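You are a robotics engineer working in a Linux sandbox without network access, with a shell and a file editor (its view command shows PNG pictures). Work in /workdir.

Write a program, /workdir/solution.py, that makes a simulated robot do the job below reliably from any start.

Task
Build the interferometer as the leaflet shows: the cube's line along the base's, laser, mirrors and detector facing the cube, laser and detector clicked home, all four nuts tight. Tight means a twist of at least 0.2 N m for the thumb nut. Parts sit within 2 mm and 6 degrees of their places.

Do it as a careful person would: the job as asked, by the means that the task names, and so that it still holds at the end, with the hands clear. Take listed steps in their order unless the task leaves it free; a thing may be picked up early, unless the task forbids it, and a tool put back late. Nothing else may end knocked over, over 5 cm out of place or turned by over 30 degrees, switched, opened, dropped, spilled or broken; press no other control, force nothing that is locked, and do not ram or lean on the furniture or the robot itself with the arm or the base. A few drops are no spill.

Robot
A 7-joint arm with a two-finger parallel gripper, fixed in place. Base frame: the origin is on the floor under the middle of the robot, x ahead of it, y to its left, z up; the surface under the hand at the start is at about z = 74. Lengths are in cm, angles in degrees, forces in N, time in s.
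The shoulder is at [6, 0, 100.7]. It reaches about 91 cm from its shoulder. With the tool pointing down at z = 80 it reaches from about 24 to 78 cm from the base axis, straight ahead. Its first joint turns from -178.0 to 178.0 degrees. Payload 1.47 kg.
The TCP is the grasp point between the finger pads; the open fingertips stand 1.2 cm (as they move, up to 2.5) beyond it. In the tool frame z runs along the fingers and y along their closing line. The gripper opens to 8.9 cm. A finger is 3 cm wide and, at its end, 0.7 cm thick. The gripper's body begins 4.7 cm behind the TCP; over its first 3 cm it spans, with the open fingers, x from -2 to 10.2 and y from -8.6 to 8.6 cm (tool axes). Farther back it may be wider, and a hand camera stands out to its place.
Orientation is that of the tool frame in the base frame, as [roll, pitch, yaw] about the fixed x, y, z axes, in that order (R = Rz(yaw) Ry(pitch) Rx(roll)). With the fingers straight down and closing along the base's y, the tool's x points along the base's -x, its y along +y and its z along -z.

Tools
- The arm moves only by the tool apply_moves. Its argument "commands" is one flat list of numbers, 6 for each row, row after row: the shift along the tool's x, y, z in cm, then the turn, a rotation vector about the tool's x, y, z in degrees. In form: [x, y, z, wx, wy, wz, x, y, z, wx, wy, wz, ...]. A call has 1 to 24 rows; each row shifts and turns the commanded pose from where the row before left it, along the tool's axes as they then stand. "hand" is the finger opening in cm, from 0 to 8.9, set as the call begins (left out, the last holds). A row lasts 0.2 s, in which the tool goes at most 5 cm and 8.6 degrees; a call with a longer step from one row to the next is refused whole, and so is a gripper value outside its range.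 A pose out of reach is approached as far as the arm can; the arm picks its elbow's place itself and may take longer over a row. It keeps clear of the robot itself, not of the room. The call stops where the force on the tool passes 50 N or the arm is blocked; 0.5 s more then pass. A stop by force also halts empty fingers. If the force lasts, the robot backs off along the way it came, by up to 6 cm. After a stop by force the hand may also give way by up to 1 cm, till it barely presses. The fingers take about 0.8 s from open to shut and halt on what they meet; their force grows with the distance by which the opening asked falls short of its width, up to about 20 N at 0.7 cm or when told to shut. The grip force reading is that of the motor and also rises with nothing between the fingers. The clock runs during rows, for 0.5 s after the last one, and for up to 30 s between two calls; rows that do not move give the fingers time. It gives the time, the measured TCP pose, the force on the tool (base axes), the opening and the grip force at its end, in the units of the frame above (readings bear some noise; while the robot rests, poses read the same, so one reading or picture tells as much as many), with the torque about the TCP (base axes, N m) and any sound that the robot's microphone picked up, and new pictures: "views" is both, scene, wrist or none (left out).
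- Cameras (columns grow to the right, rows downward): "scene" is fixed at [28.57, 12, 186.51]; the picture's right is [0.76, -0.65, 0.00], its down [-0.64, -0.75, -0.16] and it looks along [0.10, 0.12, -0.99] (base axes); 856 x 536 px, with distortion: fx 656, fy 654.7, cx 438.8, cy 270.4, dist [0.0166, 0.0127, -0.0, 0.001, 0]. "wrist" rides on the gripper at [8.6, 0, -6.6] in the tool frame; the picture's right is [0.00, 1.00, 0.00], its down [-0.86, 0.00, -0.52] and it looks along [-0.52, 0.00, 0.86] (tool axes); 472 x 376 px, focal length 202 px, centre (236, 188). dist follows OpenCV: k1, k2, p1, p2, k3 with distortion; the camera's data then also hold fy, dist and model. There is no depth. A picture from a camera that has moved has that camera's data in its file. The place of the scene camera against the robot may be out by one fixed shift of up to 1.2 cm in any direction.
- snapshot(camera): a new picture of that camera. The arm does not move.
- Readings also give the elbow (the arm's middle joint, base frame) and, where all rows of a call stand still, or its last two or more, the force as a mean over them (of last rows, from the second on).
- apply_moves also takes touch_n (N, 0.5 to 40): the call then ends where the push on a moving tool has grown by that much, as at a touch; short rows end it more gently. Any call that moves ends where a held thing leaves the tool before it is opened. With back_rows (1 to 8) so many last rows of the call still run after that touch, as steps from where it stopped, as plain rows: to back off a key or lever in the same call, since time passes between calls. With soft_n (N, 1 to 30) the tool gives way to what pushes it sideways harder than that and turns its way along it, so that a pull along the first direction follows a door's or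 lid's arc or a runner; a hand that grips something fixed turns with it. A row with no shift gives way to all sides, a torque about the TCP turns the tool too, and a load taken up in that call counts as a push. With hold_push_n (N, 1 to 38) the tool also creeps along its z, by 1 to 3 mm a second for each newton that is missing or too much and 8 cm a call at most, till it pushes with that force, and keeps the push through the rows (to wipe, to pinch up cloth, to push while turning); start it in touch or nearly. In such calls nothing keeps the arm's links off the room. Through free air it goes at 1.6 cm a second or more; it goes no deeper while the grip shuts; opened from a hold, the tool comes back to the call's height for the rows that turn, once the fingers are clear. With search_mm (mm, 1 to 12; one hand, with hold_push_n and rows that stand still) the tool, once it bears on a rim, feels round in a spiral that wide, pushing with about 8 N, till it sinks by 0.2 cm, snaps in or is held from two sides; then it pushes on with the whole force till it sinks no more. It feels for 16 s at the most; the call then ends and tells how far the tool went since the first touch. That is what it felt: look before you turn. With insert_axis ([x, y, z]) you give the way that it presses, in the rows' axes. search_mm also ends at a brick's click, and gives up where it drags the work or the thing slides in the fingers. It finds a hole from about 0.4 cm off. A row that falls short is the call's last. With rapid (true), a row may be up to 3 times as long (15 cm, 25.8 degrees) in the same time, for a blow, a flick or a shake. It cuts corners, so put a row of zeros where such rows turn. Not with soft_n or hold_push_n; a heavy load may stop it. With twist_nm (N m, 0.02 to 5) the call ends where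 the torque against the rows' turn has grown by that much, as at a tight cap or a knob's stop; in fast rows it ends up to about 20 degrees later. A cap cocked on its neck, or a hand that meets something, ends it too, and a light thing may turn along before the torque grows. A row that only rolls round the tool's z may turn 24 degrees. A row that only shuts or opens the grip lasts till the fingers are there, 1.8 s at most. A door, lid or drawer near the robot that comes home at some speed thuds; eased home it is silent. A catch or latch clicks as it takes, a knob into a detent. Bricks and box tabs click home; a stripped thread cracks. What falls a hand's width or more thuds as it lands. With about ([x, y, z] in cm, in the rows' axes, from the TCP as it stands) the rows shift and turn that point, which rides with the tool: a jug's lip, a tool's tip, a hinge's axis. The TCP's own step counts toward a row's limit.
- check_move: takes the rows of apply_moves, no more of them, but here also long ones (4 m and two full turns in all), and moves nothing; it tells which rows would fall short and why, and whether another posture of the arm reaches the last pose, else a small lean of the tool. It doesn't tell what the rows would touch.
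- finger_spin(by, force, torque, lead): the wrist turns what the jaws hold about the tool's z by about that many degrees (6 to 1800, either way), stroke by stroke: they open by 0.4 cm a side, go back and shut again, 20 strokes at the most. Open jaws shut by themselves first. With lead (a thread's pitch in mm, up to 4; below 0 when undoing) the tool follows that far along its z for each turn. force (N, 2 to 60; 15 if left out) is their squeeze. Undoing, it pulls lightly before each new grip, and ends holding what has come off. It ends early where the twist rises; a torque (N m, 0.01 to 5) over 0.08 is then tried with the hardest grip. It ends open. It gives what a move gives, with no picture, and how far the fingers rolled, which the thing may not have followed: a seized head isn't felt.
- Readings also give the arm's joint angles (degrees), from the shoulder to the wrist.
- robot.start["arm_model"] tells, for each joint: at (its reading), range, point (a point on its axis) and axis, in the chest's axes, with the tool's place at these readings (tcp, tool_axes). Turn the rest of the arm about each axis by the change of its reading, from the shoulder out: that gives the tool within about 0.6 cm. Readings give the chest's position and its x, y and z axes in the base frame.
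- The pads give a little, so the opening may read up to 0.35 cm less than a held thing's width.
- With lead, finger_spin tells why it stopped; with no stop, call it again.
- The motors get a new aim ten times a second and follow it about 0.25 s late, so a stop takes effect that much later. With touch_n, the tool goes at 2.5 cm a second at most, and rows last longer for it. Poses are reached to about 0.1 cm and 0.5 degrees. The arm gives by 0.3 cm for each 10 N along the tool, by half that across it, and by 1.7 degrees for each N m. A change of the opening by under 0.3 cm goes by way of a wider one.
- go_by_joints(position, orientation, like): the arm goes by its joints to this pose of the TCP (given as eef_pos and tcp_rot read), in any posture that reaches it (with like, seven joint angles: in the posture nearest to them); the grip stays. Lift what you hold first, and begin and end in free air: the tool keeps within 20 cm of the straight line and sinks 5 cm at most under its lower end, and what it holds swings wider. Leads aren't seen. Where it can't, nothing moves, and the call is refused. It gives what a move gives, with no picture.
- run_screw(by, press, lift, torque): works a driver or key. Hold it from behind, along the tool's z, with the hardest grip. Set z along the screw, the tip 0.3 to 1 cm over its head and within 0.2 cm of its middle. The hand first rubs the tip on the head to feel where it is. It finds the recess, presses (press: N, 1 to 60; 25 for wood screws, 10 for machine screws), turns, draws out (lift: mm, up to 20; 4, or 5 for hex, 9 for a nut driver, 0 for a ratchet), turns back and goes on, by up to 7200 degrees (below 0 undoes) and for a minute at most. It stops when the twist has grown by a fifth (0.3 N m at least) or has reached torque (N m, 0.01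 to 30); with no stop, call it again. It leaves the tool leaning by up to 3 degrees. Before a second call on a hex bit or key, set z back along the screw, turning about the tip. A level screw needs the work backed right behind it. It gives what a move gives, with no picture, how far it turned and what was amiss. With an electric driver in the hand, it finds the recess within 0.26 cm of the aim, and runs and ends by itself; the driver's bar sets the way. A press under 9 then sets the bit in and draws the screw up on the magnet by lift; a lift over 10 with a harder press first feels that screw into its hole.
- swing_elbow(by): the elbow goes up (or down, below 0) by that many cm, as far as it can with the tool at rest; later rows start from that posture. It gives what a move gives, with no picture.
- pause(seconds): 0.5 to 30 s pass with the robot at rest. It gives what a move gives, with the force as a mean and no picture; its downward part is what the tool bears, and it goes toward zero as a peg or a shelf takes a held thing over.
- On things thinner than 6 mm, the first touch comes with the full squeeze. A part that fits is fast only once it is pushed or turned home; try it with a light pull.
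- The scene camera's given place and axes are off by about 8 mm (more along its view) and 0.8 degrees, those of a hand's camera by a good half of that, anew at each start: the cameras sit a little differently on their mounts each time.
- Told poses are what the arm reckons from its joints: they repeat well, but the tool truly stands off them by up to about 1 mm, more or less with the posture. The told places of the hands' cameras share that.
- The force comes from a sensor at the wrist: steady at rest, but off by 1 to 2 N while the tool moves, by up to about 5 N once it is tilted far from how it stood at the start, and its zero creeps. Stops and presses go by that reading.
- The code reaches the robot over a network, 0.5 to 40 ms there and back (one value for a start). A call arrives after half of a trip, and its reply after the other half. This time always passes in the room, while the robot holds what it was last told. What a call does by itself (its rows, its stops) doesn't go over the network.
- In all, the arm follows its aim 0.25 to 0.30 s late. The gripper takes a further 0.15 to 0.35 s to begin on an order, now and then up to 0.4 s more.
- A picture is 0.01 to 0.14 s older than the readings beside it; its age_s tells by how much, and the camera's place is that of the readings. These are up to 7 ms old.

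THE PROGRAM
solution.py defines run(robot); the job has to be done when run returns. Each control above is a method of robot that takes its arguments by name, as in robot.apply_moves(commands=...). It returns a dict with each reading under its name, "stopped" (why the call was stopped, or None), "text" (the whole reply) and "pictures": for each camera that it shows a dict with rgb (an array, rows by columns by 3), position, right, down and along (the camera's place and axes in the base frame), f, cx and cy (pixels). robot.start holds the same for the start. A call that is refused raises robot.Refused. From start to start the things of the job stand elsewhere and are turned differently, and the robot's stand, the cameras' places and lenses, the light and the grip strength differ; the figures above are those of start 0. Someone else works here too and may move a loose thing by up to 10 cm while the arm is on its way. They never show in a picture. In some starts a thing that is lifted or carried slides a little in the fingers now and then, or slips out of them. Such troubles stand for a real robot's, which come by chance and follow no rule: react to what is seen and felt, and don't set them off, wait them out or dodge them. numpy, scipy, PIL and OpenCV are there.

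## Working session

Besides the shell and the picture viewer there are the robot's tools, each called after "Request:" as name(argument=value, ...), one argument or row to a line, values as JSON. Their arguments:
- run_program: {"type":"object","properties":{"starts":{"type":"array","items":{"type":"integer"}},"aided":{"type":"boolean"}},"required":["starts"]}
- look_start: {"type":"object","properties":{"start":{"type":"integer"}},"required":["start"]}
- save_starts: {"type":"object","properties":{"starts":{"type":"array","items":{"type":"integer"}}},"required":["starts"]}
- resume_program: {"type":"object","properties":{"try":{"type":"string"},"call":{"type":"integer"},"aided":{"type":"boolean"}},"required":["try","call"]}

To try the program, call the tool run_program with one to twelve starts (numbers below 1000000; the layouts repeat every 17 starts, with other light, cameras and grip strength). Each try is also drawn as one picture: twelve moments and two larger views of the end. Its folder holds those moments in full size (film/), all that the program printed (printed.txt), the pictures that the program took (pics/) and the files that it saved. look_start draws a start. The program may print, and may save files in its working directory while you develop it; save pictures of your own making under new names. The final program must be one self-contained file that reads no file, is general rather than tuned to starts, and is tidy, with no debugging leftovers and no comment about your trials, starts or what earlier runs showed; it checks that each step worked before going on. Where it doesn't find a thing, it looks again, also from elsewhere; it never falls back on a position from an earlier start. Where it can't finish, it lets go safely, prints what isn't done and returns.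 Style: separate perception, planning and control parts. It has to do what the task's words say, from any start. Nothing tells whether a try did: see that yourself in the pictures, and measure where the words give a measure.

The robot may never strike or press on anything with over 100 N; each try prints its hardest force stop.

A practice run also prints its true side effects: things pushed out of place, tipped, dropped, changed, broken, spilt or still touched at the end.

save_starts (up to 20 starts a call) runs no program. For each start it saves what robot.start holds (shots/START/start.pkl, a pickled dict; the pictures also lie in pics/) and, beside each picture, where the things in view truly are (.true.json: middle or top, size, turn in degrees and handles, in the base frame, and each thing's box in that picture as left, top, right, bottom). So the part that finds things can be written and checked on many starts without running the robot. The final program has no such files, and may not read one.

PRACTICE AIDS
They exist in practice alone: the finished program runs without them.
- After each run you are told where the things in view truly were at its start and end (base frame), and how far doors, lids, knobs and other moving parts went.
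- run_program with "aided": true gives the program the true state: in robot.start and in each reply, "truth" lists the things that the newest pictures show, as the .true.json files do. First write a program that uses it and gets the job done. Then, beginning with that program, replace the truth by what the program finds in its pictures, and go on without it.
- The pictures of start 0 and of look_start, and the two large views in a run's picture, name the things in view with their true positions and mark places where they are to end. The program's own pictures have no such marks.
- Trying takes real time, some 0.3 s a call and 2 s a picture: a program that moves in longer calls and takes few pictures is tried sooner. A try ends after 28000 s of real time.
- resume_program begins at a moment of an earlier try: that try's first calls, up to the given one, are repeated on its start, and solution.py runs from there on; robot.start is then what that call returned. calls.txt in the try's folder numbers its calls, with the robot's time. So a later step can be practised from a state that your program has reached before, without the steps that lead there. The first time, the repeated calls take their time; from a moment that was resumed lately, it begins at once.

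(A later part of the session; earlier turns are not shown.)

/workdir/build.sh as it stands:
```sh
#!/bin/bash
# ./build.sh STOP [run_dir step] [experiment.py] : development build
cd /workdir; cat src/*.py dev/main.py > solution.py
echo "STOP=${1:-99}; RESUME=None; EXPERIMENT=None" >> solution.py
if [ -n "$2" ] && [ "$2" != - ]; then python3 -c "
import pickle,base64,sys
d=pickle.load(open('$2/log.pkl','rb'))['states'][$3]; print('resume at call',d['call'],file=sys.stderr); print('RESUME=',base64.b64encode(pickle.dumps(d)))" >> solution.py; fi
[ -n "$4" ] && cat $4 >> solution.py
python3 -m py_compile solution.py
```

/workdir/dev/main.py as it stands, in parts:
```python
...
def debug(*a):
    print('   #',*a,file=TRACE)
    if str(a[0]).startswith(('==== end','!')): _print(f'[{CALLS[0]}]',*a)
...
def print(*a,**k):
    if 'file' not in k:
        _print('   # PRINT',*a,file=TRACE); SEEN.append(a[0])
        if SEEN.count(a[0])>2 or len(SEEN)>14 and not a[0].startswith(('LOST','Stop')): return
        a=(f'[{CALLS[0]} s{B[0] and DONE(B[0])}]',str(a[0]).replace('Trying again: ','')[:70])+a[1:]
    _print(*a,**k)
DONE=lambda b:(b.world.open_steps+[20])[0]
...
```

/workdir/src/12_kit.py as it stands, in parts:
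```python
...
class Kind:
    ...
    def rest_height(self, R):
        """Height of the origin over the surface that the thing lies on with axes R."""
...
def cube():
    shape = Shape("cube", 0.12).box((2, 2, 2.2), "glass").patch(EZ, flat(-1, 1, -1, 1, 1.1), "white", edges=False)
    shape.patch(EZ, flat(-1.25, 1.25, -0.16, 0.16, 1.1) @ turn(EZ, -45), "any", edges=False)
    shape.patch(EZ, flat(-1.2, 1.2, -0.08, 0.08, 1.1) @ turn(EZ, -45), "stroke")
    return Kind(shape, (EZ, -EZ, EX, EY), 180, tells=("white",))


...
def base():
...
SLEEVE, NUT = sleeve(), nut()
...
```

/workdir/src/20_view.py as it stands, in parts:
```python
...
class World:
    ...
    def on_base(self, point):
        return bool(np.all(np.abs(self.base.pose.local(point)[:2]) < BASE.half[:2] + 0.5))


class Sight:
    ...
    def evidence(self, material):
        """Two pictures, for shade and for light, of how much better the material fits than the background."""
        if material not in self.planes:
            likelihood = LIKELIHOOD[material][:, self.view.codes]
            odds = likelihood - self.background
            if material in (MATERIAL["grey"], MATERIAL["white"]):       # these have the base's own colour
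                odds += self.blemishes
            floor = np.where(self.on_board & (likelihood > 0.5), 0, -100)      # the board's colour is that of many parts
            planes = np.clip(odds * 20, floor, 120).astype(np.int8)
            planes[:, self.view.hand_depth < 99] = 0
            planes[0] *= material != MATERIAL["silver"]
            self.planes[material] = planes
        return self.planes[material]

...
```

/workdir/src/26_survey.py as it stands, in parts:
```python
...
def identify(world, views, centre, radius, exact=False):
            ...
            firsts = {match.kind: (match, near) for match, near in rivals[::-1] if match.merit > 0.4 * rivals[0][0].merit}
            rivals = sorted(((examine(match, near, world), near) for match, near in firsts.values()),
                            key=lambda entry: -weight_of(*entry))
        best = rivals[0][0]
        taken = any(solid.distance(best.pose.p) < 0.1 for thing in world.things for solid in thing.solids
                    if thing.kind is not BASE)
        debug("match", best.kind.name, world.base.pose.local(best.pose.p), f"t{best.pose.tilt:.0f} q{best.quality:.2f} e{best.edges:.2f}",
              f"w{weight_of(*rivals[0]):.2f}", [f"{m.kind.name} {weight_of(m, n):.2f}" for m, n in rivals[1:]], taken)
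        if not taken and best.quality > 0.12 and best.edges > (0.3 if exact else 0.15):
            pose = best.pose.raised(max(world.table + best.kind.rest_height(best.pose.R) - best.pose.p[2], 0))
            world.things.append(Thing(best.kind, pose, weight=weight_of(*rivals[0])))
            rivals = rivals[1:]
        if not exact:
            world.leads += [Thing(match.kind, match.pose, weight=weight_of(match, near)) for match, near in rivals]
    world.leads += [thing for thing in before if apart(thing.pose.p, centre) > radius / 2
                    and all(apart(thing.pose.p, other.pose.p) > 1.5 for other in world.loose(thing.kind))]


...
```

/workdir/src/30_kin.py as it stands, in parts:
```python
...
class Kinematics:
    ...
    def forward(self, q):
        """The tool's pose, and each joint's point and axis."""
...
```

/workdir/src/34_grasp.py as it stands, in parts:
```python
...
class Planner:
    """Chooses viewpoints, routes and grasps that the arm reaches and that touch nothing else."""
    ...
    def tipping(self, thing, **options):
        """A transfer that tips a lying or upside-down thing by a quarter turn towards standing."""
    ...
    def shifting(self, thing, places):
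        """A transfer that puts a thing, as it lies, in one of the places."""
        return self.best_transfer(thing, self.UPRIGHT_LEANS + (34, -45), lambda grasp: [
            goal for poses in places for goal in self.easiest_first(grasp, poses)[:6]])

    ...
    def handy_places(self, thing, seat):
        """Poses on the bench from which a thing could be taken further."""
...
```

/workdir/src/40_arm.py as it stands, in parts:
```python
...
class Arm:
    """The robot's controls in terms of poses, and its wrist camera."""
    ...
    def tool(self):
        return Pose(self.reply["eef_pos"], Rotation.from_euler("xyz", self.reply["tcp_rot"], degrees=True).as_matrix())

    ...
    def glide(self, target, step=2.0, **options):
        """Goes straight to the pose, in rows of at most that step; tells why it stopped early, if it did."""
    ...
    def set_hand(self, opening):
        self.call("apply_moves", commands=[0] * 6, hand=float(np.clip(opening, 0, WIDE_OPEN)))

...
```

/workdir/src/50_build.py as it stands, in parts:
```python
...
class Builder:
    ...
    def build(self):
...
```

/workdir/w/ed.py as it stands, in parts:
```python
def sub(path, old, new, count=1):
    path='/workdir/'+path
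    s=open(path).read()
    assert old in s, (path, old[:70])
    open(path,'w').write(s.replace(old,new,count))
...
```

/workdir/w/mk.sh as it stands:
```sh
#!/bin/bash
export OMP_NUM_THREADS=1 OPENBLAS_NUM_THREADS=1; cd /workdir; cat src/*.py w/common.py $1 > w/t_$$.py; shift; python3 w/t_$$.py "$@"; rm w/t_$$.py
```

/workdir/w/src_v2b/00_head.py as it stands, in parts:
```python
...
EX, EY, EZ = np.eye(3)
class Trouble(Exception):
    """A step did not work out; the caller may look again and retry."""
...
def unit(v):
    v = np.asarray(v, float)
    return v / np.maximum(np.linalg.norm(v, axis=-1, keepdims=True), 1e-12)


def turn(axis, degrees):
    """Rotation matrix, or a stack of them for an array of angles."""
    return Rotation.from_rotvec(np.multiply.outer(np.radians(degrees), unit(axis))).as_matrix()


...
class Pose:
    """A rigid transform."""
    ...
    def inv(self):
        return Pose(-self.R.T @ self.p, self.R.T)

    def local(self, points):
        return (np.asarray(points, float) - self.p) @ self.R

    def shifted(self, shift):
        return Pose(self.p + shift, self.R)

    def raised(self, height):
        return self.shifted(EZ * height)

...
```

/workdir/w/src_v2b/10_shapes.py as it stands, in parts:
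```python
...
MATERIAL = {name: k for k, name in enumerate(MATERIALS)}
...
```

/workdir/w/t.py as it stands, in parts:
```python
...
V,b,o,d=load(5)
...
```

View /workdir/w/m.png

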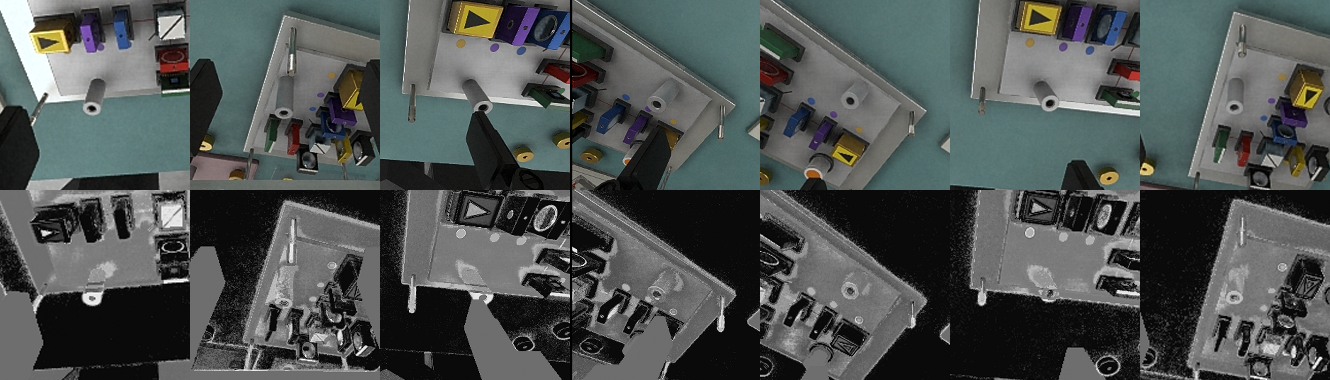

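```bash
cd /workdir && PYTHONPATH=w python3 - <<'E'
from ed import *
sub('src/26_survey.py','''        if not taken and best.quality > 0.12 and best.edges > (0.3 if exact else 0.15):
''','''        like_shadow = "grey" in best.kind.tells and world.on_base(best.pose.p)
        if not taken and best.quality > 0.12 and best.edges > (0.5 if like_shadow else 0.3 if exact else 0.15):
''')
sub('src/20_view.py','''            if material in (MATERIAL["grey"], MATERIAL["white"]):       # these have the base's own colour
''','''            if material == MATERIAL["grey"]:        # the base's own colour
''')
sub('src/12_kit.py','180, tells=("white",))','180, tells=("white", "glass"))')
E
(timeout 570 w/mk.sh w/t_survey.py 0 1 2 3 4 5 6 7 8 > w/o1.txt & timeout 570 w/mk.sh w/t_survey.py 9 10 11 12 13 14 15 16 > w/o2.txt; wait); cat w/o1.txt w/o2.txt | cut -c1-200
```

```text
0 13 (wave 3.8) (lase 13.2) | false 
1 9 mirr:L1@0.8 | false 
2 11 (wave 4.3) | false slee1.1
3 10 (cart 1.6) (dete 2.8) | false 
4 10  | false 
5 8  | false 
6 6 (filt 3.9) | false 
7 6 (mirr 1.8) | false 
8 6 wave:L1@0.0 cart:L0@0.0 | false slee8.3 nut3.0
9 13 (mirr 3.4) | false 
10 10  | false 
11 10  | false 
12 9 (cube 3.5) (dete 2.7) | false 
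13 10 (dete 2.4) | false 
14 8 (wave 4.1) | false 
15 6  | false 
16 6  | false 
```

```bash
cd /workdir && (timeout 570 w/mk.sh w/t_rest.py a > w/o1.txt; timeout 300 w/mk.sh w/t_rest.py b 7 10 >> w/o1.txt) & timeout 570 w/mk.sh w/t_rest.py b 3 > w/o2.txt; wait; cat w/o1.txt w/o2.txt
```

```text
real ['170>90 l31 w2.5 m-1.2 f1.6 1s', '90>90 l0 w2.5 m0.9 f0.0 24s', '90>0 l30 w2.5 m0.1 f1.0 1s', '0>0 l0 w2.5 m0.9 f5.5 0s']
nut [-0. -0. -1.] ['180>90 l30 w2.5 m-1.0 f1.1 4s', '90>90 l0 w2.5 m0.9 f0.0 18s', '90>0 l30 w2.5 m0.1 f1.0 1s', '0>0 l0 w2.5 m0.9 f5.5 0s']
nut [1. 0. 0.] ['90>90 l0 w2.5 m0.9 f0.0 26s', '90>0 l30 w2.5 m0.1 f1.0 1s', '0>0 l0 w2.5 m0.9 f5.5 0s']
cartridge [-0. -0. -1.] ['180>90 l30 w2.2 m0.3 f-0.0 3s', '90>0 l30 w2.2 m-2.1 f-0.0 1s', '0>0 l0 w2.2 m1.2 f1.8 1s']
cartridge [1. 0. 0.] ['90>0 l30 w2.2 m-1.3 f-0.0 1s', '0>0 l0 w2.2 m1.2 f1.8 1s']
sleeve [1. 0. 0.] ['90>0 l36 w1.6 m-1.6 f-0.0 0s', '0>0 l0 w1.6 m1.3 f1.4 1s']
detector [-0. -0. -1.] ['180>180 l0 w2.6 m1.3 f0.0 9s', '180>90 l62 w2.6 m-0.2 f1.4 1s', '90>0 l36 w2.6 m-2.2 f0.0 0s', '0>0 l0 w2.6 m1.3 f1.8 0s']
detector [1. 0. 0.] ['90>90 l0 w2.6 m1.2 f0.0 8s', '90>0 l62 w2.6 m-2.5 f0.0 0s', '0>0 l0 w2.6 m1.3 f1.8 0s']
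detector [-1. -0. -0.] ['90>90 l0 w2.6 m1.4 f-0.0 9s', '90>0 l36 w2.6 m-1.9 f0.0 0s', '0>0 l0 w2.6 m1.3 f1.8 0s']
detector [0. 1. 0.] ['90>0 l55 w0.8 m-2.9 f0.0 1s', '0>0 l0 w2.6 m1.3 f1.8 0s']
```

```bash
cd /workdir && cat > dev/exp_drop2.py <<'E'

def EXPERIMENT(b):
    rnd=np.random.default_rng(int(abs(b.world.base.pose.p[0]*1e4)))
    plan=set(map(int,rnd.choice(10,3,replace=False)))|{int(rnd.integers(10,14)),int(rnd.integers(17,20))}; along0=Arm.swing_along; next0=Planner.next_transfer; flips=[int(rnd.integers(1,3))]
    def along(s,path,end):
        st=DONE(b)
        if s.held and s.held.final and st in plan:
            plan.discard(st); pts=np.array([s.kinematics.forward(q)[0].p for q in path]); d=np.linalg.norm((pts-pts[-1])[:,:2],axis=1)
            k=max(1,int(np.argmin(np.abs(d-rnd.uniform(6,26)))))
            along0(s,path[:k+1],s.kinematics.forward(path[k])[0]); s.glide(s.tool.raised(2.5)); debug('!drop',s.held.thing.kind.name,b.world.base.pose.local((s.tool@s.held.grasp.tool.inv()).p).round(0))
            s.glide(s.tool.shifted(9*unit((pts[-1]-pts[k])*(1,1,0))),3,hand=min(s.width+2,8.8)); s.set_hand(0); raise Trouble('dropped')
        return along0(s,path,end)
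    def nxt(s,thing,seat):
        if thing.kind is NUT and flips[0]:
            real=thing.pose; thing.pose=real@Pose(R=turn(EX,180)); t=s.tipping(thing)
            if t: flips[0]-=1; debug('!flip',round(real.tilt)); return t
            t=s.shifting(thing,s.handy_places(thing,seat)); thing.pose=real
            if t:
                F=Pose(R=turn(EX,180)); t.grasp.tool=F@t.grasp.tool; t.origin=real; g=t.goal@F; t.goal=Pose(np.r_[g.p[:2],b.world.table+NUT.rest_height(g.R)],g.R); return t
            flips[0]=0
        return next0(s,thing,seat)
    Arm.swing_along=along; Planner.next_transfer=nxt; b.build()
E
sed -i "s/if SEEN.count(a\[0\])>2 or/if a[0].endswith('dropped.') or SEEN.count(a[0])>2 or/" dev/main.py; ./build.sh 99 "" "" dev/exp_drop2.py; cp -r src w/src_v3
```

```text
(no output)
```

Request:
run_program(
  starts=[119,120,121,122,123,125,127,128,131,135],
)

```text
start 119: the program ran to its end; ended at 3163 s after 1564 calls; force stops 0; side effects: none; picture: runs/020_start119/film.png
truly, at the start (base frame, cm): beam splitter cube middle [22.3, 58.4, 75.1], turned 139.0 degrees; aperture slide middle [8.1, 54.6, 75.4], turned 159.0 degrees; lens slide middle [15.3, 36.9, 75.4], turned -31.0 degrees; mirror mount middle [35.1, 34.1, 74.9], turned -10.0 degrees; mirror mount middle [17.9, 33.5, 74.9], turned -135.0 degrees; wave plate slide middle [26.2, 42.4, 76.2], turned -16.0 degrees; filter slide middle [34.6, 41.4, 74.4], turned -169.0 degrees; drying cartridge middle [24.6, 50.1, 75.1], turned -45.0 degrees; housing wall middle [37.5, 53.0, 75.8], turned -50.0 degrees; clear lid middle [73.0, 14.3, 75.3], turned -49.0 degrees; corner sleeve middle [32.3, 24.5, 75.8], turned -38.0 degrees; corner sleeve middle [63.1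, 35.8, 75.8], turned 38.0 degrees; corner sleeve middle [55.4, 3.7, 76.2], turned -71.0 degrees; corner sleeve middle [69.7, -13.7, 75.8], turned -172.0 degrees; laser module middle [20.8, 44.9, 76.1], turned -142.0 degrees; detector module middle [39.5, 22.5, 75.4], turned -83.0 degrees
truly, at the end (base frame, cm): beam splitter cube middle [52.4, 27.5, 76.9], turned -45.0 degrees; aperture slide middle [47.7, 32.1, 77.2], turned 135.0 degrees; lens slide middle [49.5, 30.3, 77.2], turned -45.0 degrees; mirror mount middle [56.6, 31.8, 77.2], turned 45.0 degrees; mirror mount middle [55.9, 24.0, 77.2], turned -45.0 degrees; wave plate slide middle [54.5, 29.7, 77.2], turned 45.0 degrees; filter slide middle [50.1, 25.1, 77.2], turned -135.0 degrees; drying cartridge middle [50.0, 36.5, 77.1], turned 36.0 degrees; housing wall middle [50.5, 29.3, 77.2], turned 135.0 degrees; clear lid middle [50.6, 29.3, 80.4], turned -45.0 degrees; corner sleeve middle [37.7, 31.7, 77.2], turned -21.0 degrees; corner sleeve middle [53.0, 16.5, 77.2], turned -142.0 degrees; corner sleeve middle [48.0, 42.2, 77.2], turned -114.0 degrees; corner sleeve middle [63.4, 26.9, 77.2], turned 86.0 degrees; laser module middle [45.4, 34.4, 77.1], turned -45.0 degrees; detector module middle [48.2, 23.3, 77.3], turned -45.0 degrees
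[154] !drop mirror [ 2.  3. 11.]
[401] !drop lens [-20.  -7.   9.]
[725] !drop wave plate [-9.  1.  9.]
[932] !drop sleeve [19.  4. 10.]
[1108] !flip 0
[1287] !drop nut [22. -4. 10.]
[1351 s18] a swing was broken off: the held thing left the tool; the commanded po
[1448 s19] The nut is not where it was thought to be; looking over the bench agai
[1495 s19] The nut is not where it was thought to be; looking over the bench agai
[1561 s19] LOST the nut was not found
[1562] ==== end done 19 t 3163 real 2929

start 120: the program ran to its end; ended at 3246 s after 1458 calls; force stops 0; side effects: none; picture: runs/020_start120/film.png
truly, at the start (base frame, cm): beam splitter cube middle [18.2, 40.0, 75.1], turned 178.0 degrees; aperture slide middle [46.1, 53.1, 75.4], turned -173.0 degrees; lens slide middle [21.4, 69.9, 75.4], turned 177.0 degrees; mirror mount middle [32.6, 38.7, 76.2], turned -137.0 degrees; mirror mount middle [13.7, 44.7, 75.4], turned -126.0 degrees; wave plate slide middle [42.1, 43.3, 75.4], turned -127.0 degrees; filter slide middle [18.9, 63.6, 75.4], turned 153.0 degrees; drying cartridge middle [33.8, 27.0, 75.3], turned 10.0 degrees; housing wall middle [40.5, 66.2, 75.8], turned -125.0 degrees; clear lid middle [80.2, 15.6, 75.3], turned -49.0 degrees; corner sleeve middle [59.8, 48.3, 75.8], turned 160.0 degrees; corner sleeve middle [57.7, -0.9, 75.8], turned 31.0 degrees; corner sleeve middle [73.9, -13.6, 75.8], turned -40.0 degrees; corner sleeve middle [67.1, 7.9, 76.2], turned -176.0 degrees; laser module middle [53.4, 53.7, 75.3], turned 138.0 degrees; detector module middle [46.1, 47.0, 75.4], turned 0.0 degrees
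truly, at the end (base frame, cm): beam splitter cube middle [55.9, 31.0, 76.9], turned 135.0 degrees; aperture slide middle [51.2, 35.7, 77.2], turned -45.0 degrees; lens slide middle [53.0, 33.8, 77.2], turned 134.0 degrees; mirror mount middle [59.4, 27.5, 77.2], turned -45.0 degrees; mirror mount middle [60.1, 35.3, 77.2], turned 45.0 degrees; wave plate slide middle [58.0, 33.2, 77.2], turned 45.0 degrees; filter slide middle [53.5, 28.7, 77.2], turned -136.0 degrees; drying cartridge middle [53.5, 40.0, 77.1], turned 89.0 degrees; housing wall middle [54.0, 32.8, 77.2], turned -45.0 degrees; clear lid middle [54.1, 32.8, 80.4], turned -45.0 degrees; corner sleeve middle [66.8, 30.3, 77.2], turned -82.0 degrees; corner sleeve middle [41.2, 35.3, 77.2], turned 68.0 degrees; corner sleeve middle [56.5, 20.0, 77.2], turned 83.0 degrees; corner sleeve middle [51.5, 45.6, 77.2], turned -158.0 degrees; laser module middle [48.9, 37.9, 77.1], turned -46.0 degrees; detector module middle [51.7, 26.8, 77.2], turned -45.0 degrees
[95 s1] a swing was broken off: the held thing left the tool; the commanded po
[155 s2] The mirror is not where it was thought to be; looking over the bench a
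[282] !drop laser [-10.   7.  11.]
[427] !drop cartridge [-9. -8. 10.]
[586] !drop wave plate [-7.  4.  9.]
[639 s9] The wave plate is not where it was thought to be; looking over the ben
[779] !drop sleeve [-8. 11. 10.]
[1063 s15] a move ended early: stopped in row 3: the held thing left the tool; th
[1152] !flip 0
[1364 s19] a swing was broken off: the held thing left the tool; the commanded po
[1381 s19] The nut is not where it was thought to be; looking over the bench agai
[1453] ==== end done 20 t 3246 real 3044

start 121: the program ran to its end; ended at 1644 s after 880 calls; force stops 0; side effects: none; picture: runs/020_start121/film.png
truly, at the start (base frame, cm): beam splitter cube middle [4.5, 72.3, 75.1], turned 140.0 degrees; aperture slide middle [19.7, 75.5, 75.4], turned -93.0 degrees; lens slide middle [-3.6, 64.4, 75.4], turned -154.0 degrees; mirror mount middle [-4.2, 55.8, 75.4], turned 75.0 degrees; mirror mount middle [8.9, 42.1, 75.4], turned -60.0 degrees; wave plate slide middle [10.6, 60.7, 76.2], turned -134.0 degrees; filter slide middle [19.9, 37.1, 75.4], turned 116.0 degrees; drying cartridge middle [-9.0, 61.9, 75.3], turned -116.0 degrees; housing wall middle [31.5, 63.6, 75.8], turned 40.0 degrees; clear lid middle [76.8, 18.3, 75.3], turned -54.0 degrees; corner sleeve middle [33.2, 21.4, 75.8], turned 74.0 degrees; corner sleeve middle [27.6, 24.6, 75.8], turned -164.0 degrees; corner sleeve middle [46.8, 4.1, 75.8], turned -113.0 degrees; corner sleeve middle [53.8, 30.3, 75.8], turned 121.0 degrees; laser module middle [22.6, 30.6, 75.3], turned 97.0 degrees; detector module middle [25.2, 75.7, 75.4], turned 114.0 degrees
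truly, at the end (base frame, cm): beam splitter cube middle [41.8, 38.1, 76.9], turned 135.0 degrees; aperture slide middle [37.1, 42.8, 77.2], turned -45.0 degrees; lens slide middle [38.9, 40.9, 77.2], turned 135.0 degrees; mirror mount middle [46.0, 42.3, 77.2], turned 45.0 degrees; mirror mount middle [45.3, 34.6, 77.2], turned -45.0 degrees; wave plate slide middle [36.0, 51.7, 75.8], turned 91.0 degrees; drying cartridge middle [39.4, 47.1, 77.1], turned -93.0 degrees; housing wall middle [23.0, 75.2, 75.8], turned 120.0 degrees; clear lid middle [76.8, 18.3, 75.3], turned -54.0 degrees; corner sleeve middle [46.8, 4.1, 75.8], turned -113.0 degrees; corner sleeve middle [53.8, 30.3, 75.8], turned 121.0 degrees; laser module middle [34.8, 45.0, 77.1], turned -45.0 degrees; thumb nut middle [35.4, 26.8, 74.7], turned -94.0 degrees; thumb nut middle [46.1, 18.3, 75.1], turned -102.0 degrees; thumb nut middle [48.7, 14.0, 75.1], turned -69.0 degrees; thumb nut middle [62.1, 2.9, 74.9], turned 29.0 degrees
[167] !drop detector [-2. -2.  9.]
[405 s7] a swing was broken off: the held thing left the tool; the commanded po
[472 s7] The cartridge is not where it was thought to be; looking over the benc
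[624] !drop filter [-7. -9.  9.]
[751] !drop wave plate [-13.   3.   9.]
[800 s9] no way to take hold of the wave plate.
[806 s9] no way to take hold of the wave plate.
[878 s9] LOST the wave plate could not be built in
[879] ==== end done 9 t 1644 real 1860

start 122: the program ran to its end; ended at 3103 s after 1407 calls; force stops 0; side effects: none; picture: runs/020_start122/film.png
truly, at the start (base frame, cm): beam splitter cube middle [28.2, 0.9, 75.1], turned 8.0 degrees; aperture slide middle [52.6, 8.2, 75.4], turned -160.0 degrees; lens slide middle [47.4, 7.3, 75.4], turned 10.0 degrees; mirror mount middle [25.7, 19.4, 75.4], turned 102.0 degrees; mirror mount middle [58.2, -13.7, 75.4], turned 29.0 degrees; wave plate slide middle [32.7, -18.2, 75.4], turned 103.0 degrees; filter slide middle [26.4, 29.6, 75.4], turned 3.0 degrees; drying cartridge middle [31.5, 11.9, 76.1], turned 144.0 degrees; housing wall middle [61.9, 24.6, 75.8], turned -22.0 degrees; clear lid middle [51.8, -40.5, 75.3], turned -94.0 degrees; corner sleeve middle [34.3, -1.7, 75.8], turned -85.0 degrees; corner sleeve middle [30.5, -33.5, 76.2], turned -23.0 degrees; corner sleeve middle [31.6, -13.4, 75.8], turned 161.0 degrees; corner sleeve middle [26.5, -21.4, 75.8], turned -152.0 degrees; laser module middle [34.1, -6.7, 75.3], turned -14.0 degrees; detector module middle [31.7, 7.4, 76.2], turned 1.0 degrees
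truly, at the end (base frame, cm): beam splitter cube middle [46.4, -12.7, 76.9], turned -90.0 degrees; aperture slide middle [46.4, -6.1, 77.2], turned -91.0 degrees; lens slide middle [46.4, -8.7, 77.2], turned -90.0 degrees; mirror mount middle [46.3, -17.6, 77.2], turned -90.0 degrees; mirror mount middle [52.4, -12.7, 77.2], turned 0.0 degrees; wave plate slide middle [49.5, -12.7, 77.2], turned -1.0 degrees; filter slide middle [43.1, -12.6, 77.2], turned 0.0 degrees; drying cartridge middle [51.1, -4.6, 77.1], turned 73.0 degrees; housing wall middle [46.4, -10.0, 77.2], turned -90.0 degrees; clear lid middle [46.4, -10.1, 80.4], turned -90.0 degrees; corner sleeve middle [39.1, 0.8, 77.2], turned 8.0 degrees; corner sleeve middle [53.8, 0.7, 77.2], turned -23.0 degrees; corner sleeve middle [39.0, -20.8, 77.2], turned -144.0 degrees; corner sleeve middle [53.6, -20.9, 77.2], turned -10.0 degrees; laser module middle [46.4, -2.9, 77.1], turned -91.0 degrees; detector module middle [40.5, -12.6, 77.2], turned -90.0 degrees
[93] !drop mirror [6. 7. 9.]
[178 s2] The mirror is not where it was thought to be; looking over the bench a
[282 s2] the fingers met something on their way to the mirror.
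[466] !drop aperture [-14.   5.   9.]
[599] !drop cartridge [-12.   0.  10.]
[857] !drop sleeve [12. -2.  9.]
[1027] !flip 0
[1057] !flip 88
[1103 s16] the nut has slid in the fingers.
[1177 s17] a swing was broken off: the fingers are empty.
[1310 s19] The nut is not where it was thought to be; looking over the bench agai
[1352] !drop nut [ 8.  5. 11.]
[1407] ==== end done 20 t 3103 real 3057

start 123: the program ran to its end; ended at 3585 s after 1621 calls; force stops 0; side effects: none; picture: runs/020_start123/film.png
truly, at the start (base frame, cm): beam splitter cube middle [45.1, 12.5, 75.1], turned 125.0 degrees; aperture slide middle [39.8, 23.3, 75.4], turned -11.0 degrees; lens slide middle [39.7, 35.7, 75.4], turned 135.0 degrees; mirror mount middle [60.1, 26.1, 74.9], turned 70.0 degrees; mirror mount middle [45.4, 6.3, 75.4], turned 131.0 degrees; wave plate slide middle [58.4, 48.9, 75.4], turned 90.0 degrees; filter slide middle [45.5, 49.2, 75.4], turned 4.0 degrees; drying cartridge middle [41.8, 20.9, 75.1], turned 84.0 degrees; housing wall middle [81.4, 30.7, 75.8], turned 3.0 degrees; clear lid middle [68.6, -26.6, 75.3], turned -91.0 degrees; corner sleeve middle [47.5, -6.9, 75.8], turned 67.0 degrees; corner sleeve middle [73.6, 2.3, 75.8], turned 34.0 degrees; corner sleeve middle [50.8, -32.5, 76.2], turned -121.0 degrees; corner sleeve middle [63.0, -45.3, 75.8], turned -83.0 degrees; laser module middle [52.3, 49.0, 75.3], turned -132.0 degrees; detector module middle [73.7, 7.4, 75.4], turned 37.0 degrees
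truly, at the end (base frame, cm): beam splitter cube middle [61.5, -2.6, 76.9], turned -89.0 degrees; aperture slide middle [61.4, 4.0, 77.2], turned -90.0 degrees; lens slide middle [61.4, 1.4, 77.2], turned -90.0 degrees; mirror mount middle [67.4, -2.6, 77.2], turned 0.0 degrees; mirror mount middle [61.4, -7.6, 77.2], turned -90.0 degrees; wave plate slide middle [64.6, -2.6, 77.2], turned -180.0 degrees; drying cartridge middle [66.2, 5.5, 77.1], turned 101.0 degrees; housing wall middle [61.5, 0.0, 77.2], turned -90.0 degrees; clear lid middle [61.5, 0.0, 80.4], turned -90.0 degrees; corner sleeve middle [54.2, 10.8, 77.2], turned -108.0 degrees; corner sleeve middle [68.8, 10.9, 77.2], turned 90.0 degrees; corner sleeve middle [68.7, -10.8, 77.2], turned -82.0 degrees; corner sleeve middle [54.2, -10.8, 77.2], turned 98.0 degrees; laser module middle [61.5, 7.2, 77.1], turned -90.0 degrees; thumb nut middle [68.7, -10.8, 80.2], turned 66.0 degrees; thumb nut middle [54.2, 10.8, 80.2], turned 176.0 degrees
[96] !drop mirror [ -3. -10.   9.]
[160 s1] a swing was broken off: the fingers are empty.
[406 s2] the mirror has slid in the fingers.
[478] !drop detector [-5.  9.  9.]
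[538 s3] the detector has slid in the fingers.
[608] !drop laser [-21.   1.   9.]
[958] !drop sleeve [ 9. -2. 11.]
[1015 s11] the sleeve did not go into its place.
[1238] !flip 0
[1421] !drop nut [  2. -15.   9.]
[1618] ==== end done 20 t 3585 real 3487

start 125: the program ran to its end; ended at 3352 s after 1555 calls; force stops 0; side effects: none; picture: runs/020_start125/film.png
truly, at the start (base frame, cm): beam splitter cube middle [36.3, 25.9, 75.1], turned -129.0 degrees; aperture slide middle [39.7, 5.0, 75.4], turned -68.0 degrees; lens slide middle [53.7, 38.6, 75.4], turned -138.0 degrees; mirror mount middle [40.8, 14.2, 74.9], turned -10.0 degrees; mirror mount middle [71.7, 3.9, 75.4], turned 66.0 degrees; wave plate slide middle [43.5, -5.2, 75.4], turned -102.0 degrees; filter slide middle [40.3, 31.2, 76.2], turned -166.0 degrees; drying cartridge middle [54.0, 31.1, 75.1], turned 98.0 degrees; housing wall middle [65.1, 29.6, 75.8], turned -85.0 degrees; clear lid middle [66.4, -30.0, 75.3], turned 85.0 degrees; corner sleeve middle [35.4, -25.7, 75.8], turned -140.0 degrees; corner sleeve middle [44.0, 4.6, 75.8], turned 179.0 degrees; corner sleeve middle [53.1, -47.3, 75.8], turned -163.0 degrees; corner sleeve middle [53.0, -34.9, 75.8], turned 129.0 degrees; laser module middle [45.0, 46.5, 75.3], turned 158.0 degrees; detector module middle [52.4, 20.9, 75.8], turned -172.0 degrees
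truly, at the end (base frame, cm): beam splitter cube middle [56.4, -2.6, 76.9], turned -89.0 degrees; aperture slide middle [56.4, 4.0, 77.2], turned 91.0 degrees; lens slide middle [56.4, 1.4, 77.2], turned 91.0 degrees; mirror mount middle [56.4, -7.6, 77.2], turned -90.0 degrees; mirror mount middle [62.4, -2.6, 77.2], turned 1.0 degrees; wave plate slide middle [59.5, -2.6, 77.2], turned 180.0 degrees; filter slide middle [53.1, -2.6, 77.2], turned 1.0 degrees; drying cartridge middle [61.1, 5.5, 77.1], turned 89.0 degrees; housing wall middle [56.4, 0.0, 77.2], turned 90.0 degrees; clear lid middle [56.4, -0.1, 80.4], turned -90.0 degrees; corner sleeve middle [49.1, 10.8, 77.2], turned -52.0 degrees; corner sleeve middle [63.7, 10.9, 77.2], turned 37.0 degrees; corner sleeve middle [63.8, -10.8, 77.2], turned -76.0 degrees; laser module middle [56.4, 7.2, 77.1], turned -89.0 degrees; detector module middle [50.5, -2.6, 77.2], turned -89.0 degrees; thumb nut middle [63.7, 10.8, 80.2], turned 153.0 degrees
[93] !drop mirror [3. 8. 9.]
[262 s2] something is in the way where the mirror was to be set down.
[269 s2] something is in the way where the mirror was to be set down.
[441] !drop detector [-10. -13.   9.]
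[630] !drop laser [-31.  -2.   9.]
[873 s8] the filter did not go into its place.
[1082] !drop sleeve [-2. 10. 10.]
[1284] !flip 0
[1314] !flip 0
[1501] !drop nut [-1.  7.  9.]
[1553] ==== end done 20 t 3352 real 3063

start 127: the program crashed; ended at 33 s after 14 calls; force stops 0; side effects: none; picture: runs/020_start127/film.png
truly, at the start (base frame, cm): beam splitter cube middle [27.7, 34.6, 75.1], turned 75.0 degrees; aperture slide middle [24.7, 23.7, 75.4], turned -22.0 degrees; lens slide middle [26.6, 19.1, 75.4], turned 157.0 degrees; mirror mount middle [37.8, 38.5, 75.4], turned -163.0 degrees; mirror mount middle [62.0, 0.0, 75.4], turned -9.0 degrees; wave plate slide middle [29.8, -2.9, 75.4], turned 177.0 degrees; filter slide middle [26.6, 27.9, 74.4], turned 18.0 degrees; drying cartridge middle [31.9, 2.2, 75.3], turned 122.0 degrees; housing wall middle [61.8, 27.0, 75.8], turned 69.0 degrees; clear lid middle [57.3, -46.2, 75.3], turned 1.0 degrees; corner sleeve middle [40.0, -46.1, 76.2], turned -112.0 degrees; corner sleeve middle [36.3, -48.9, 76.2], turned 167.0 degrees; corner sleeve middle [28.0, -22.4, 75.8], turned -24.0 degrees; corner sleeve middle [30.0, -15.3, 75.8], turned -114.0 degrees; laser module middle [33.7, -7.3, 75.3], turned 136.0 degrees; detector module middle [27.2, 2.3, 75.4], turned -40.0 degrees
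truly, at the end (base frame, cm): beam splitter cube middle [27.7, 34.6, 75.1], turned 75.0 degrees; aperture slide middle [24.7, 23.7, 75.4], turned -22.0 degrees; lens slide middle [26.6, 19.1, 75.4], turned 157.0 degrees; mirror mount middle [37.8, 38.5, 75.4], turned -163.0 degrees; mirror mount middle [62.0, 0.0, 75.4], turned -9.0 degrees; wave plate slide middle [29.8, -2.9, 75.4], turned 177.0 degrees; filter slide middle [26.6, 27.9, 74.4], turned 18.0 degrees; drying cartridge middle [31.9, 2.2, 75.3], turned 122.0 degrees; housing wall middle [61.8, 27.0, 75.8], turned 69.0 degrees; clear lid middle [57.3, -46.2, 75.3], turned 1.0 degrees; corner sleeve middle [40.0, -46.1, 76.2], turned -112.0 degrees; corner sleeve middle [36.3, -48.9, 76.2], turned 167.0 degrees; corner sleeve middle [28.0, -22.4, 75.8], turned -24.0 degrees; corner sleeve middle [30.0, -15.3, 75.8], turned -114.0 degrees; laser module middle [33.7, -7.3, 75.3], turned 136.0 degrees; detector module middle [27.2, 2.3, 75.4], turned -40.0 degrees
Traceback (most recent call last):
  File "solution.py", line 2549, in run
    else: b=B[0]=Builder(arm,find_base(arm))
                             ~~~~~~~~~^^^^^
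  File "solution.py", line 2104, in find_base
    raise Lost("the base was not found")
<run_path>.Lost: the base was not found

start 128: the program ran to its end; ended at 619 s after 328 calls; force stops 0; side effects: none; picture: runs/020_start128/film.png
truly, at the start (base frame, cm): beam splitter cube middle [39.4, 32.9, 75.1], turned -2.0 degrees; aperture slide middle [35.3, 18.6, 75.4], turned 104.0 degrees; lens slide middle [32.9, 34.8, 74.4], turned 63.0 degrees; mirror mount middle [29.6, 22.3, 75.4], turned -43.0 degrees; mirror mount middle [21.3, 26.6, 76.2], turned -128.0 degrees; wave plate slide middle [10.3, 53.8, 75.4], turned 79.0 degrees; filter slide middle [31.4, 15.5, 75.4], turned 27.0 degrees; drying cartridge middle [26.9, 44.3, 75.3], turned 82.0 degrees; housing wall middle [38.1, 50.7, 75.8], turned -40.0 degrees; clear lid middle [78.9, 8.1, 75.3], turned -47.0 degrees; corner sleeve middle [76.9, -18.0, 75.8], turned 105.0 degrees; corner sleeve middle [69.1, -6.8, 76.2], turned -176.0 degrees; corner sleeve middle [44.0, 12.1, 75.8], turned 14.0 degrees; corner sleeve middle [55.6, -12.4, 75.8], turned -146.0 degrees; laser module middle [38.1, 12.3, 75.3], turned -111.0 degrees; detector module middle [19.3, 50.4, 75.4], turned -154.0 degrees
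truly, at the end (base frame, cm): beam splitter cube middle [50.8, 26.9, 76.9], turned -81.0 degrees; aperture slide middle [35.3, 18.6, 75.4], turned 104.0 degrees; lens slide middle [32.9, 34.8, 74.4], turned 63.0 degrees; mirror mount middle [29.6, 22.3, 75.4], turned -43.0 degrees; mirror mount middle [21.3, 26.6, 76.2], turned -128.0 degrees; wave plate slide middle [10.3, 53.8, 75.4], turned 79.0 degrees; filter slide middle [31.4, 15.5, 75.4], turned 27.0 degrees; drying cartridge middle [26.9, 44.3, 75.3], turned 82.0 degrees; housing wall middle [38.1, 50.7, 75.8], turned -40.0 degrees; clear lid middle [78.9, 8.1, 75.3], turned -47.0 degrees; corner sleeve middle [76.9, -18.0, 75.8], turned 105.0 degrees; corner sleeve middle [69.1, -6.8, 76.2], turned -176.0 degrees; corner sleeve middle [44.0, 12.1, 75.8], turned 14.0 degrees; corner sleeve middle [55.6, -12.4, 75.8], turned -146.0 degrees; laser module middle [38.1, 12.3, 75.3], turned -111.0 degrees; detector module middle [19.3, 50.4, 75.4], turned -154.0 degrees
[63] !drop cube [-6.  1.  8.]
[130 s0] The cube is not where it was thought to be; looking over the bench aga
[206 s0] The cube is not where it was thought to be; looking over the bench aga
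[327 s0] LOST the cube was not found
[328] ==== end done 0 t 618 real 751

start 131: the program ran to its end; ended at 3470 s after 1572 calls; force stops 0; side effects: none; picture: runs/020_start131/film.png
truly, at the start (base frame, cm): beam splitter cube middle [20.8, 44.4, 75.9], turned 120.0 degrees; aperture slide middle [29.3, 29.4, 75.4], turned -22.0 degrees; lens slide middle [45.2, 51.2, 75.4], turned -33.0 degrees; mirror mount middle [28.7, 22.8, 75.4], turned 128.0 degrees; mirror mount middle [31.4, 43.3, 74.9], turned -83.0 degrees; wave plate slide middle [11.0, 40.3, 75.4], turned 82.0 degrees; filter slide middle [20.0, 27.8, 75.4], turned 58.0 degrees; drying cartridge middle [6.6, 62.1, 75.3], turned -37.0 degrees; housing wall middle [31.8, 56.6, 75.8], turned -45.0 degrees; clear lid middle [86.2, 18.5, 75.3], turned 56.0 degrees; corner sleeve middle [64.2, 29.4, 75.8], turned -139.0 degrees; corner sleeve middle [42.3, 18.7, 75.8], turned -30.0 degrees; corner sleeve middle [69.8, 24.9, 75.8], turned 20.0 degrees; corner sleeve middle [59.1, 10.4, 76.2], turned -53.0 degrees; laser module middle [17.7, 31.9, 75.3], turned 76.0 degrees; detector module middle [23.1, 40.3, 76.2], turned -70.0 degrees
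truly, at the end (base frame, cm): beam splitter cube middle [48.8, 31.0, 76.9], turned -44.0 degrees; aperture slide middle [44.1, 35.7, 77.2], turned -45.0 degrees; lens slide middle [46.0, 33.9, 77.2], turned -45.0 degrees; mirror mount middle [52.4, 27.5, 77.2], turned -45.0 degrees; mirror mount middle [53.1, 35.3, 77.2], turned 45.0 degrees; wave plate slide middle [51.0, 33.2, 77.2], turned 46.0 degrees; filter slide middle [46.5, 28.7, 77.2], turned 46.0 degrees; drying cartridge middle [46.4, 40.0, 77.1], turned -125.0 degrees; housing wall middle [47.0, 32.9, 77.2], turned 135.0 degrees; clear lid middle [47.0, 32.9, 80.4], turned -45.0 degrees; corner sleeve middle [49.5, 20.0, 77.2], turned 50.0 degrees; corner sleeve middle [34.2, 35.3, 77.2], turned 97.0 degrees; corner sleeve middle [59.8, 30.4, 77.2], turned 36.0 degrees; corner sleeve middle [44.5, 45.7, 77.2], turned -23.0 degrees; laser module middle [41.9, 37.9, 77.2], turned -45.0 degrees; detector module middle [44.7, 26.8, 77.2], turned -45.0 degrees
[254] !drop laser [-16. -10.   9.]
[368] !drop lens [-10.   9.  11.]
[507] !drop aperture [-10. -13.   9.]
[693] !drop sleeve [ -0. -10.   9.]
[997] !flip 0
[1054] !flip 0
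[1399] !drop nut [ 1.  9. 11.]
[1568] ==== end done 20 t 3470 real 3189

start 135: the program ran to its end; ended at 625 s after 360 calls; force stops 0; side effects: none; picture: runs/020_start135/film.png
truly, at the start (base frame, cm): beam splitter cube middle [31.9, 20.7, 75.1], turned -40.0 degrees; aperture slide middle [6.0, 64.8, 75.4], turned 30.0 degrees; lens slide middle [11.5, 38.0, 75.4], turned -77.0 degrees; mirror mount middle [5.7, 46.6, 74.9], turned -114.0 degrees; mirror mount middle [18.7, 30.8, 75.4], turned -52.0 degrees; wave plate slide middle [37.0, 48.2, 75.4], turned -85.0 degrees; filter slide middle [31.5, 38.2, 75.4], turned 129.0 degrees; drying cartridge middle [28.6, 23.4, 75.3], turned -132.0 degrees; housing wall middle [36.6, 72.3, 75.8], turned -4.0 degrees; clear lid middle [72.9, 17.2, 75.3], turned -41.0 degrees; corner sleeve middle [65.2, -13.8, 75.8], turned -45.0 degrees; corner sleeve middle [56.9, -6.1, 75.8], turned 35.0 degrees; corner sleeve middle [67.0, 0.2, 76.2], turned -175.0 degrees; corner sleeve middle [51.5, 5.6, 76.2], turned 157.0 degrees; laser module middle [9.2, 55.3, 75.8], turned -90.0 degrees; detector module middle [17.2, 34.5, 75.4], turned 56.0 degrees
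truly, at the end (base frame, cm): beam splitter cube middle [48.9, 31.0, 76.9], turned -44.0 degrees; aperture slide middle [6.0, 64.8, 75.4], turned 30.0 degrees; lens slide middle [11.5, 38.0, 75.4], turned -77.0 degrees; mirror mount middle [49.1, 38.6, 77.1], turned 57.0 degrees; mirror mount middle [52.4, 27.5, 77.2], turned -45.0 degrees; wave plate slide middle [37.0, 48.2, 75.4], turned -85.0 degrees; filter slide middle [31.5, 38.2, 75.4], turned 129.0 degrees; drying cartridge middle [28.6, 23.4, 75.3], turned -132.0 degrees; housing wall middle [36.6, 72.3, 75.8], turned -4.0 degrees; clear lid middle [72.9, 17.2, 75.3], turned -41.0 degrees; corner sleeve middle [65.2, -13.8, 75.8], turned -45.0 degrees; corner sleeve middle [56.9, -6.1, 75.8], turned 35.0 degrees; corner sleeve middle [67.0, 0.2, 76.2], turned -175.0 degrees; corner sleeve middle [51.5, 5.6, 76.2], turned 157.0 degrees; laser module middle [9.2, 55.3, 75.8], turned -90.0 degrees; detector module middle [17.2, 34.5, 75.4], turned 56.0 degrees
[167] !drop mirror [-3.  6. 11.]
[219 s2] The mirror is not where it was thought to be; looking over the bench a
[268 s2] The mirror is not where it was thought to be; looking over the bench a
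[352 s2] LOST the mirror was not found
[353] ==== end done 2 t 625 real 726
```

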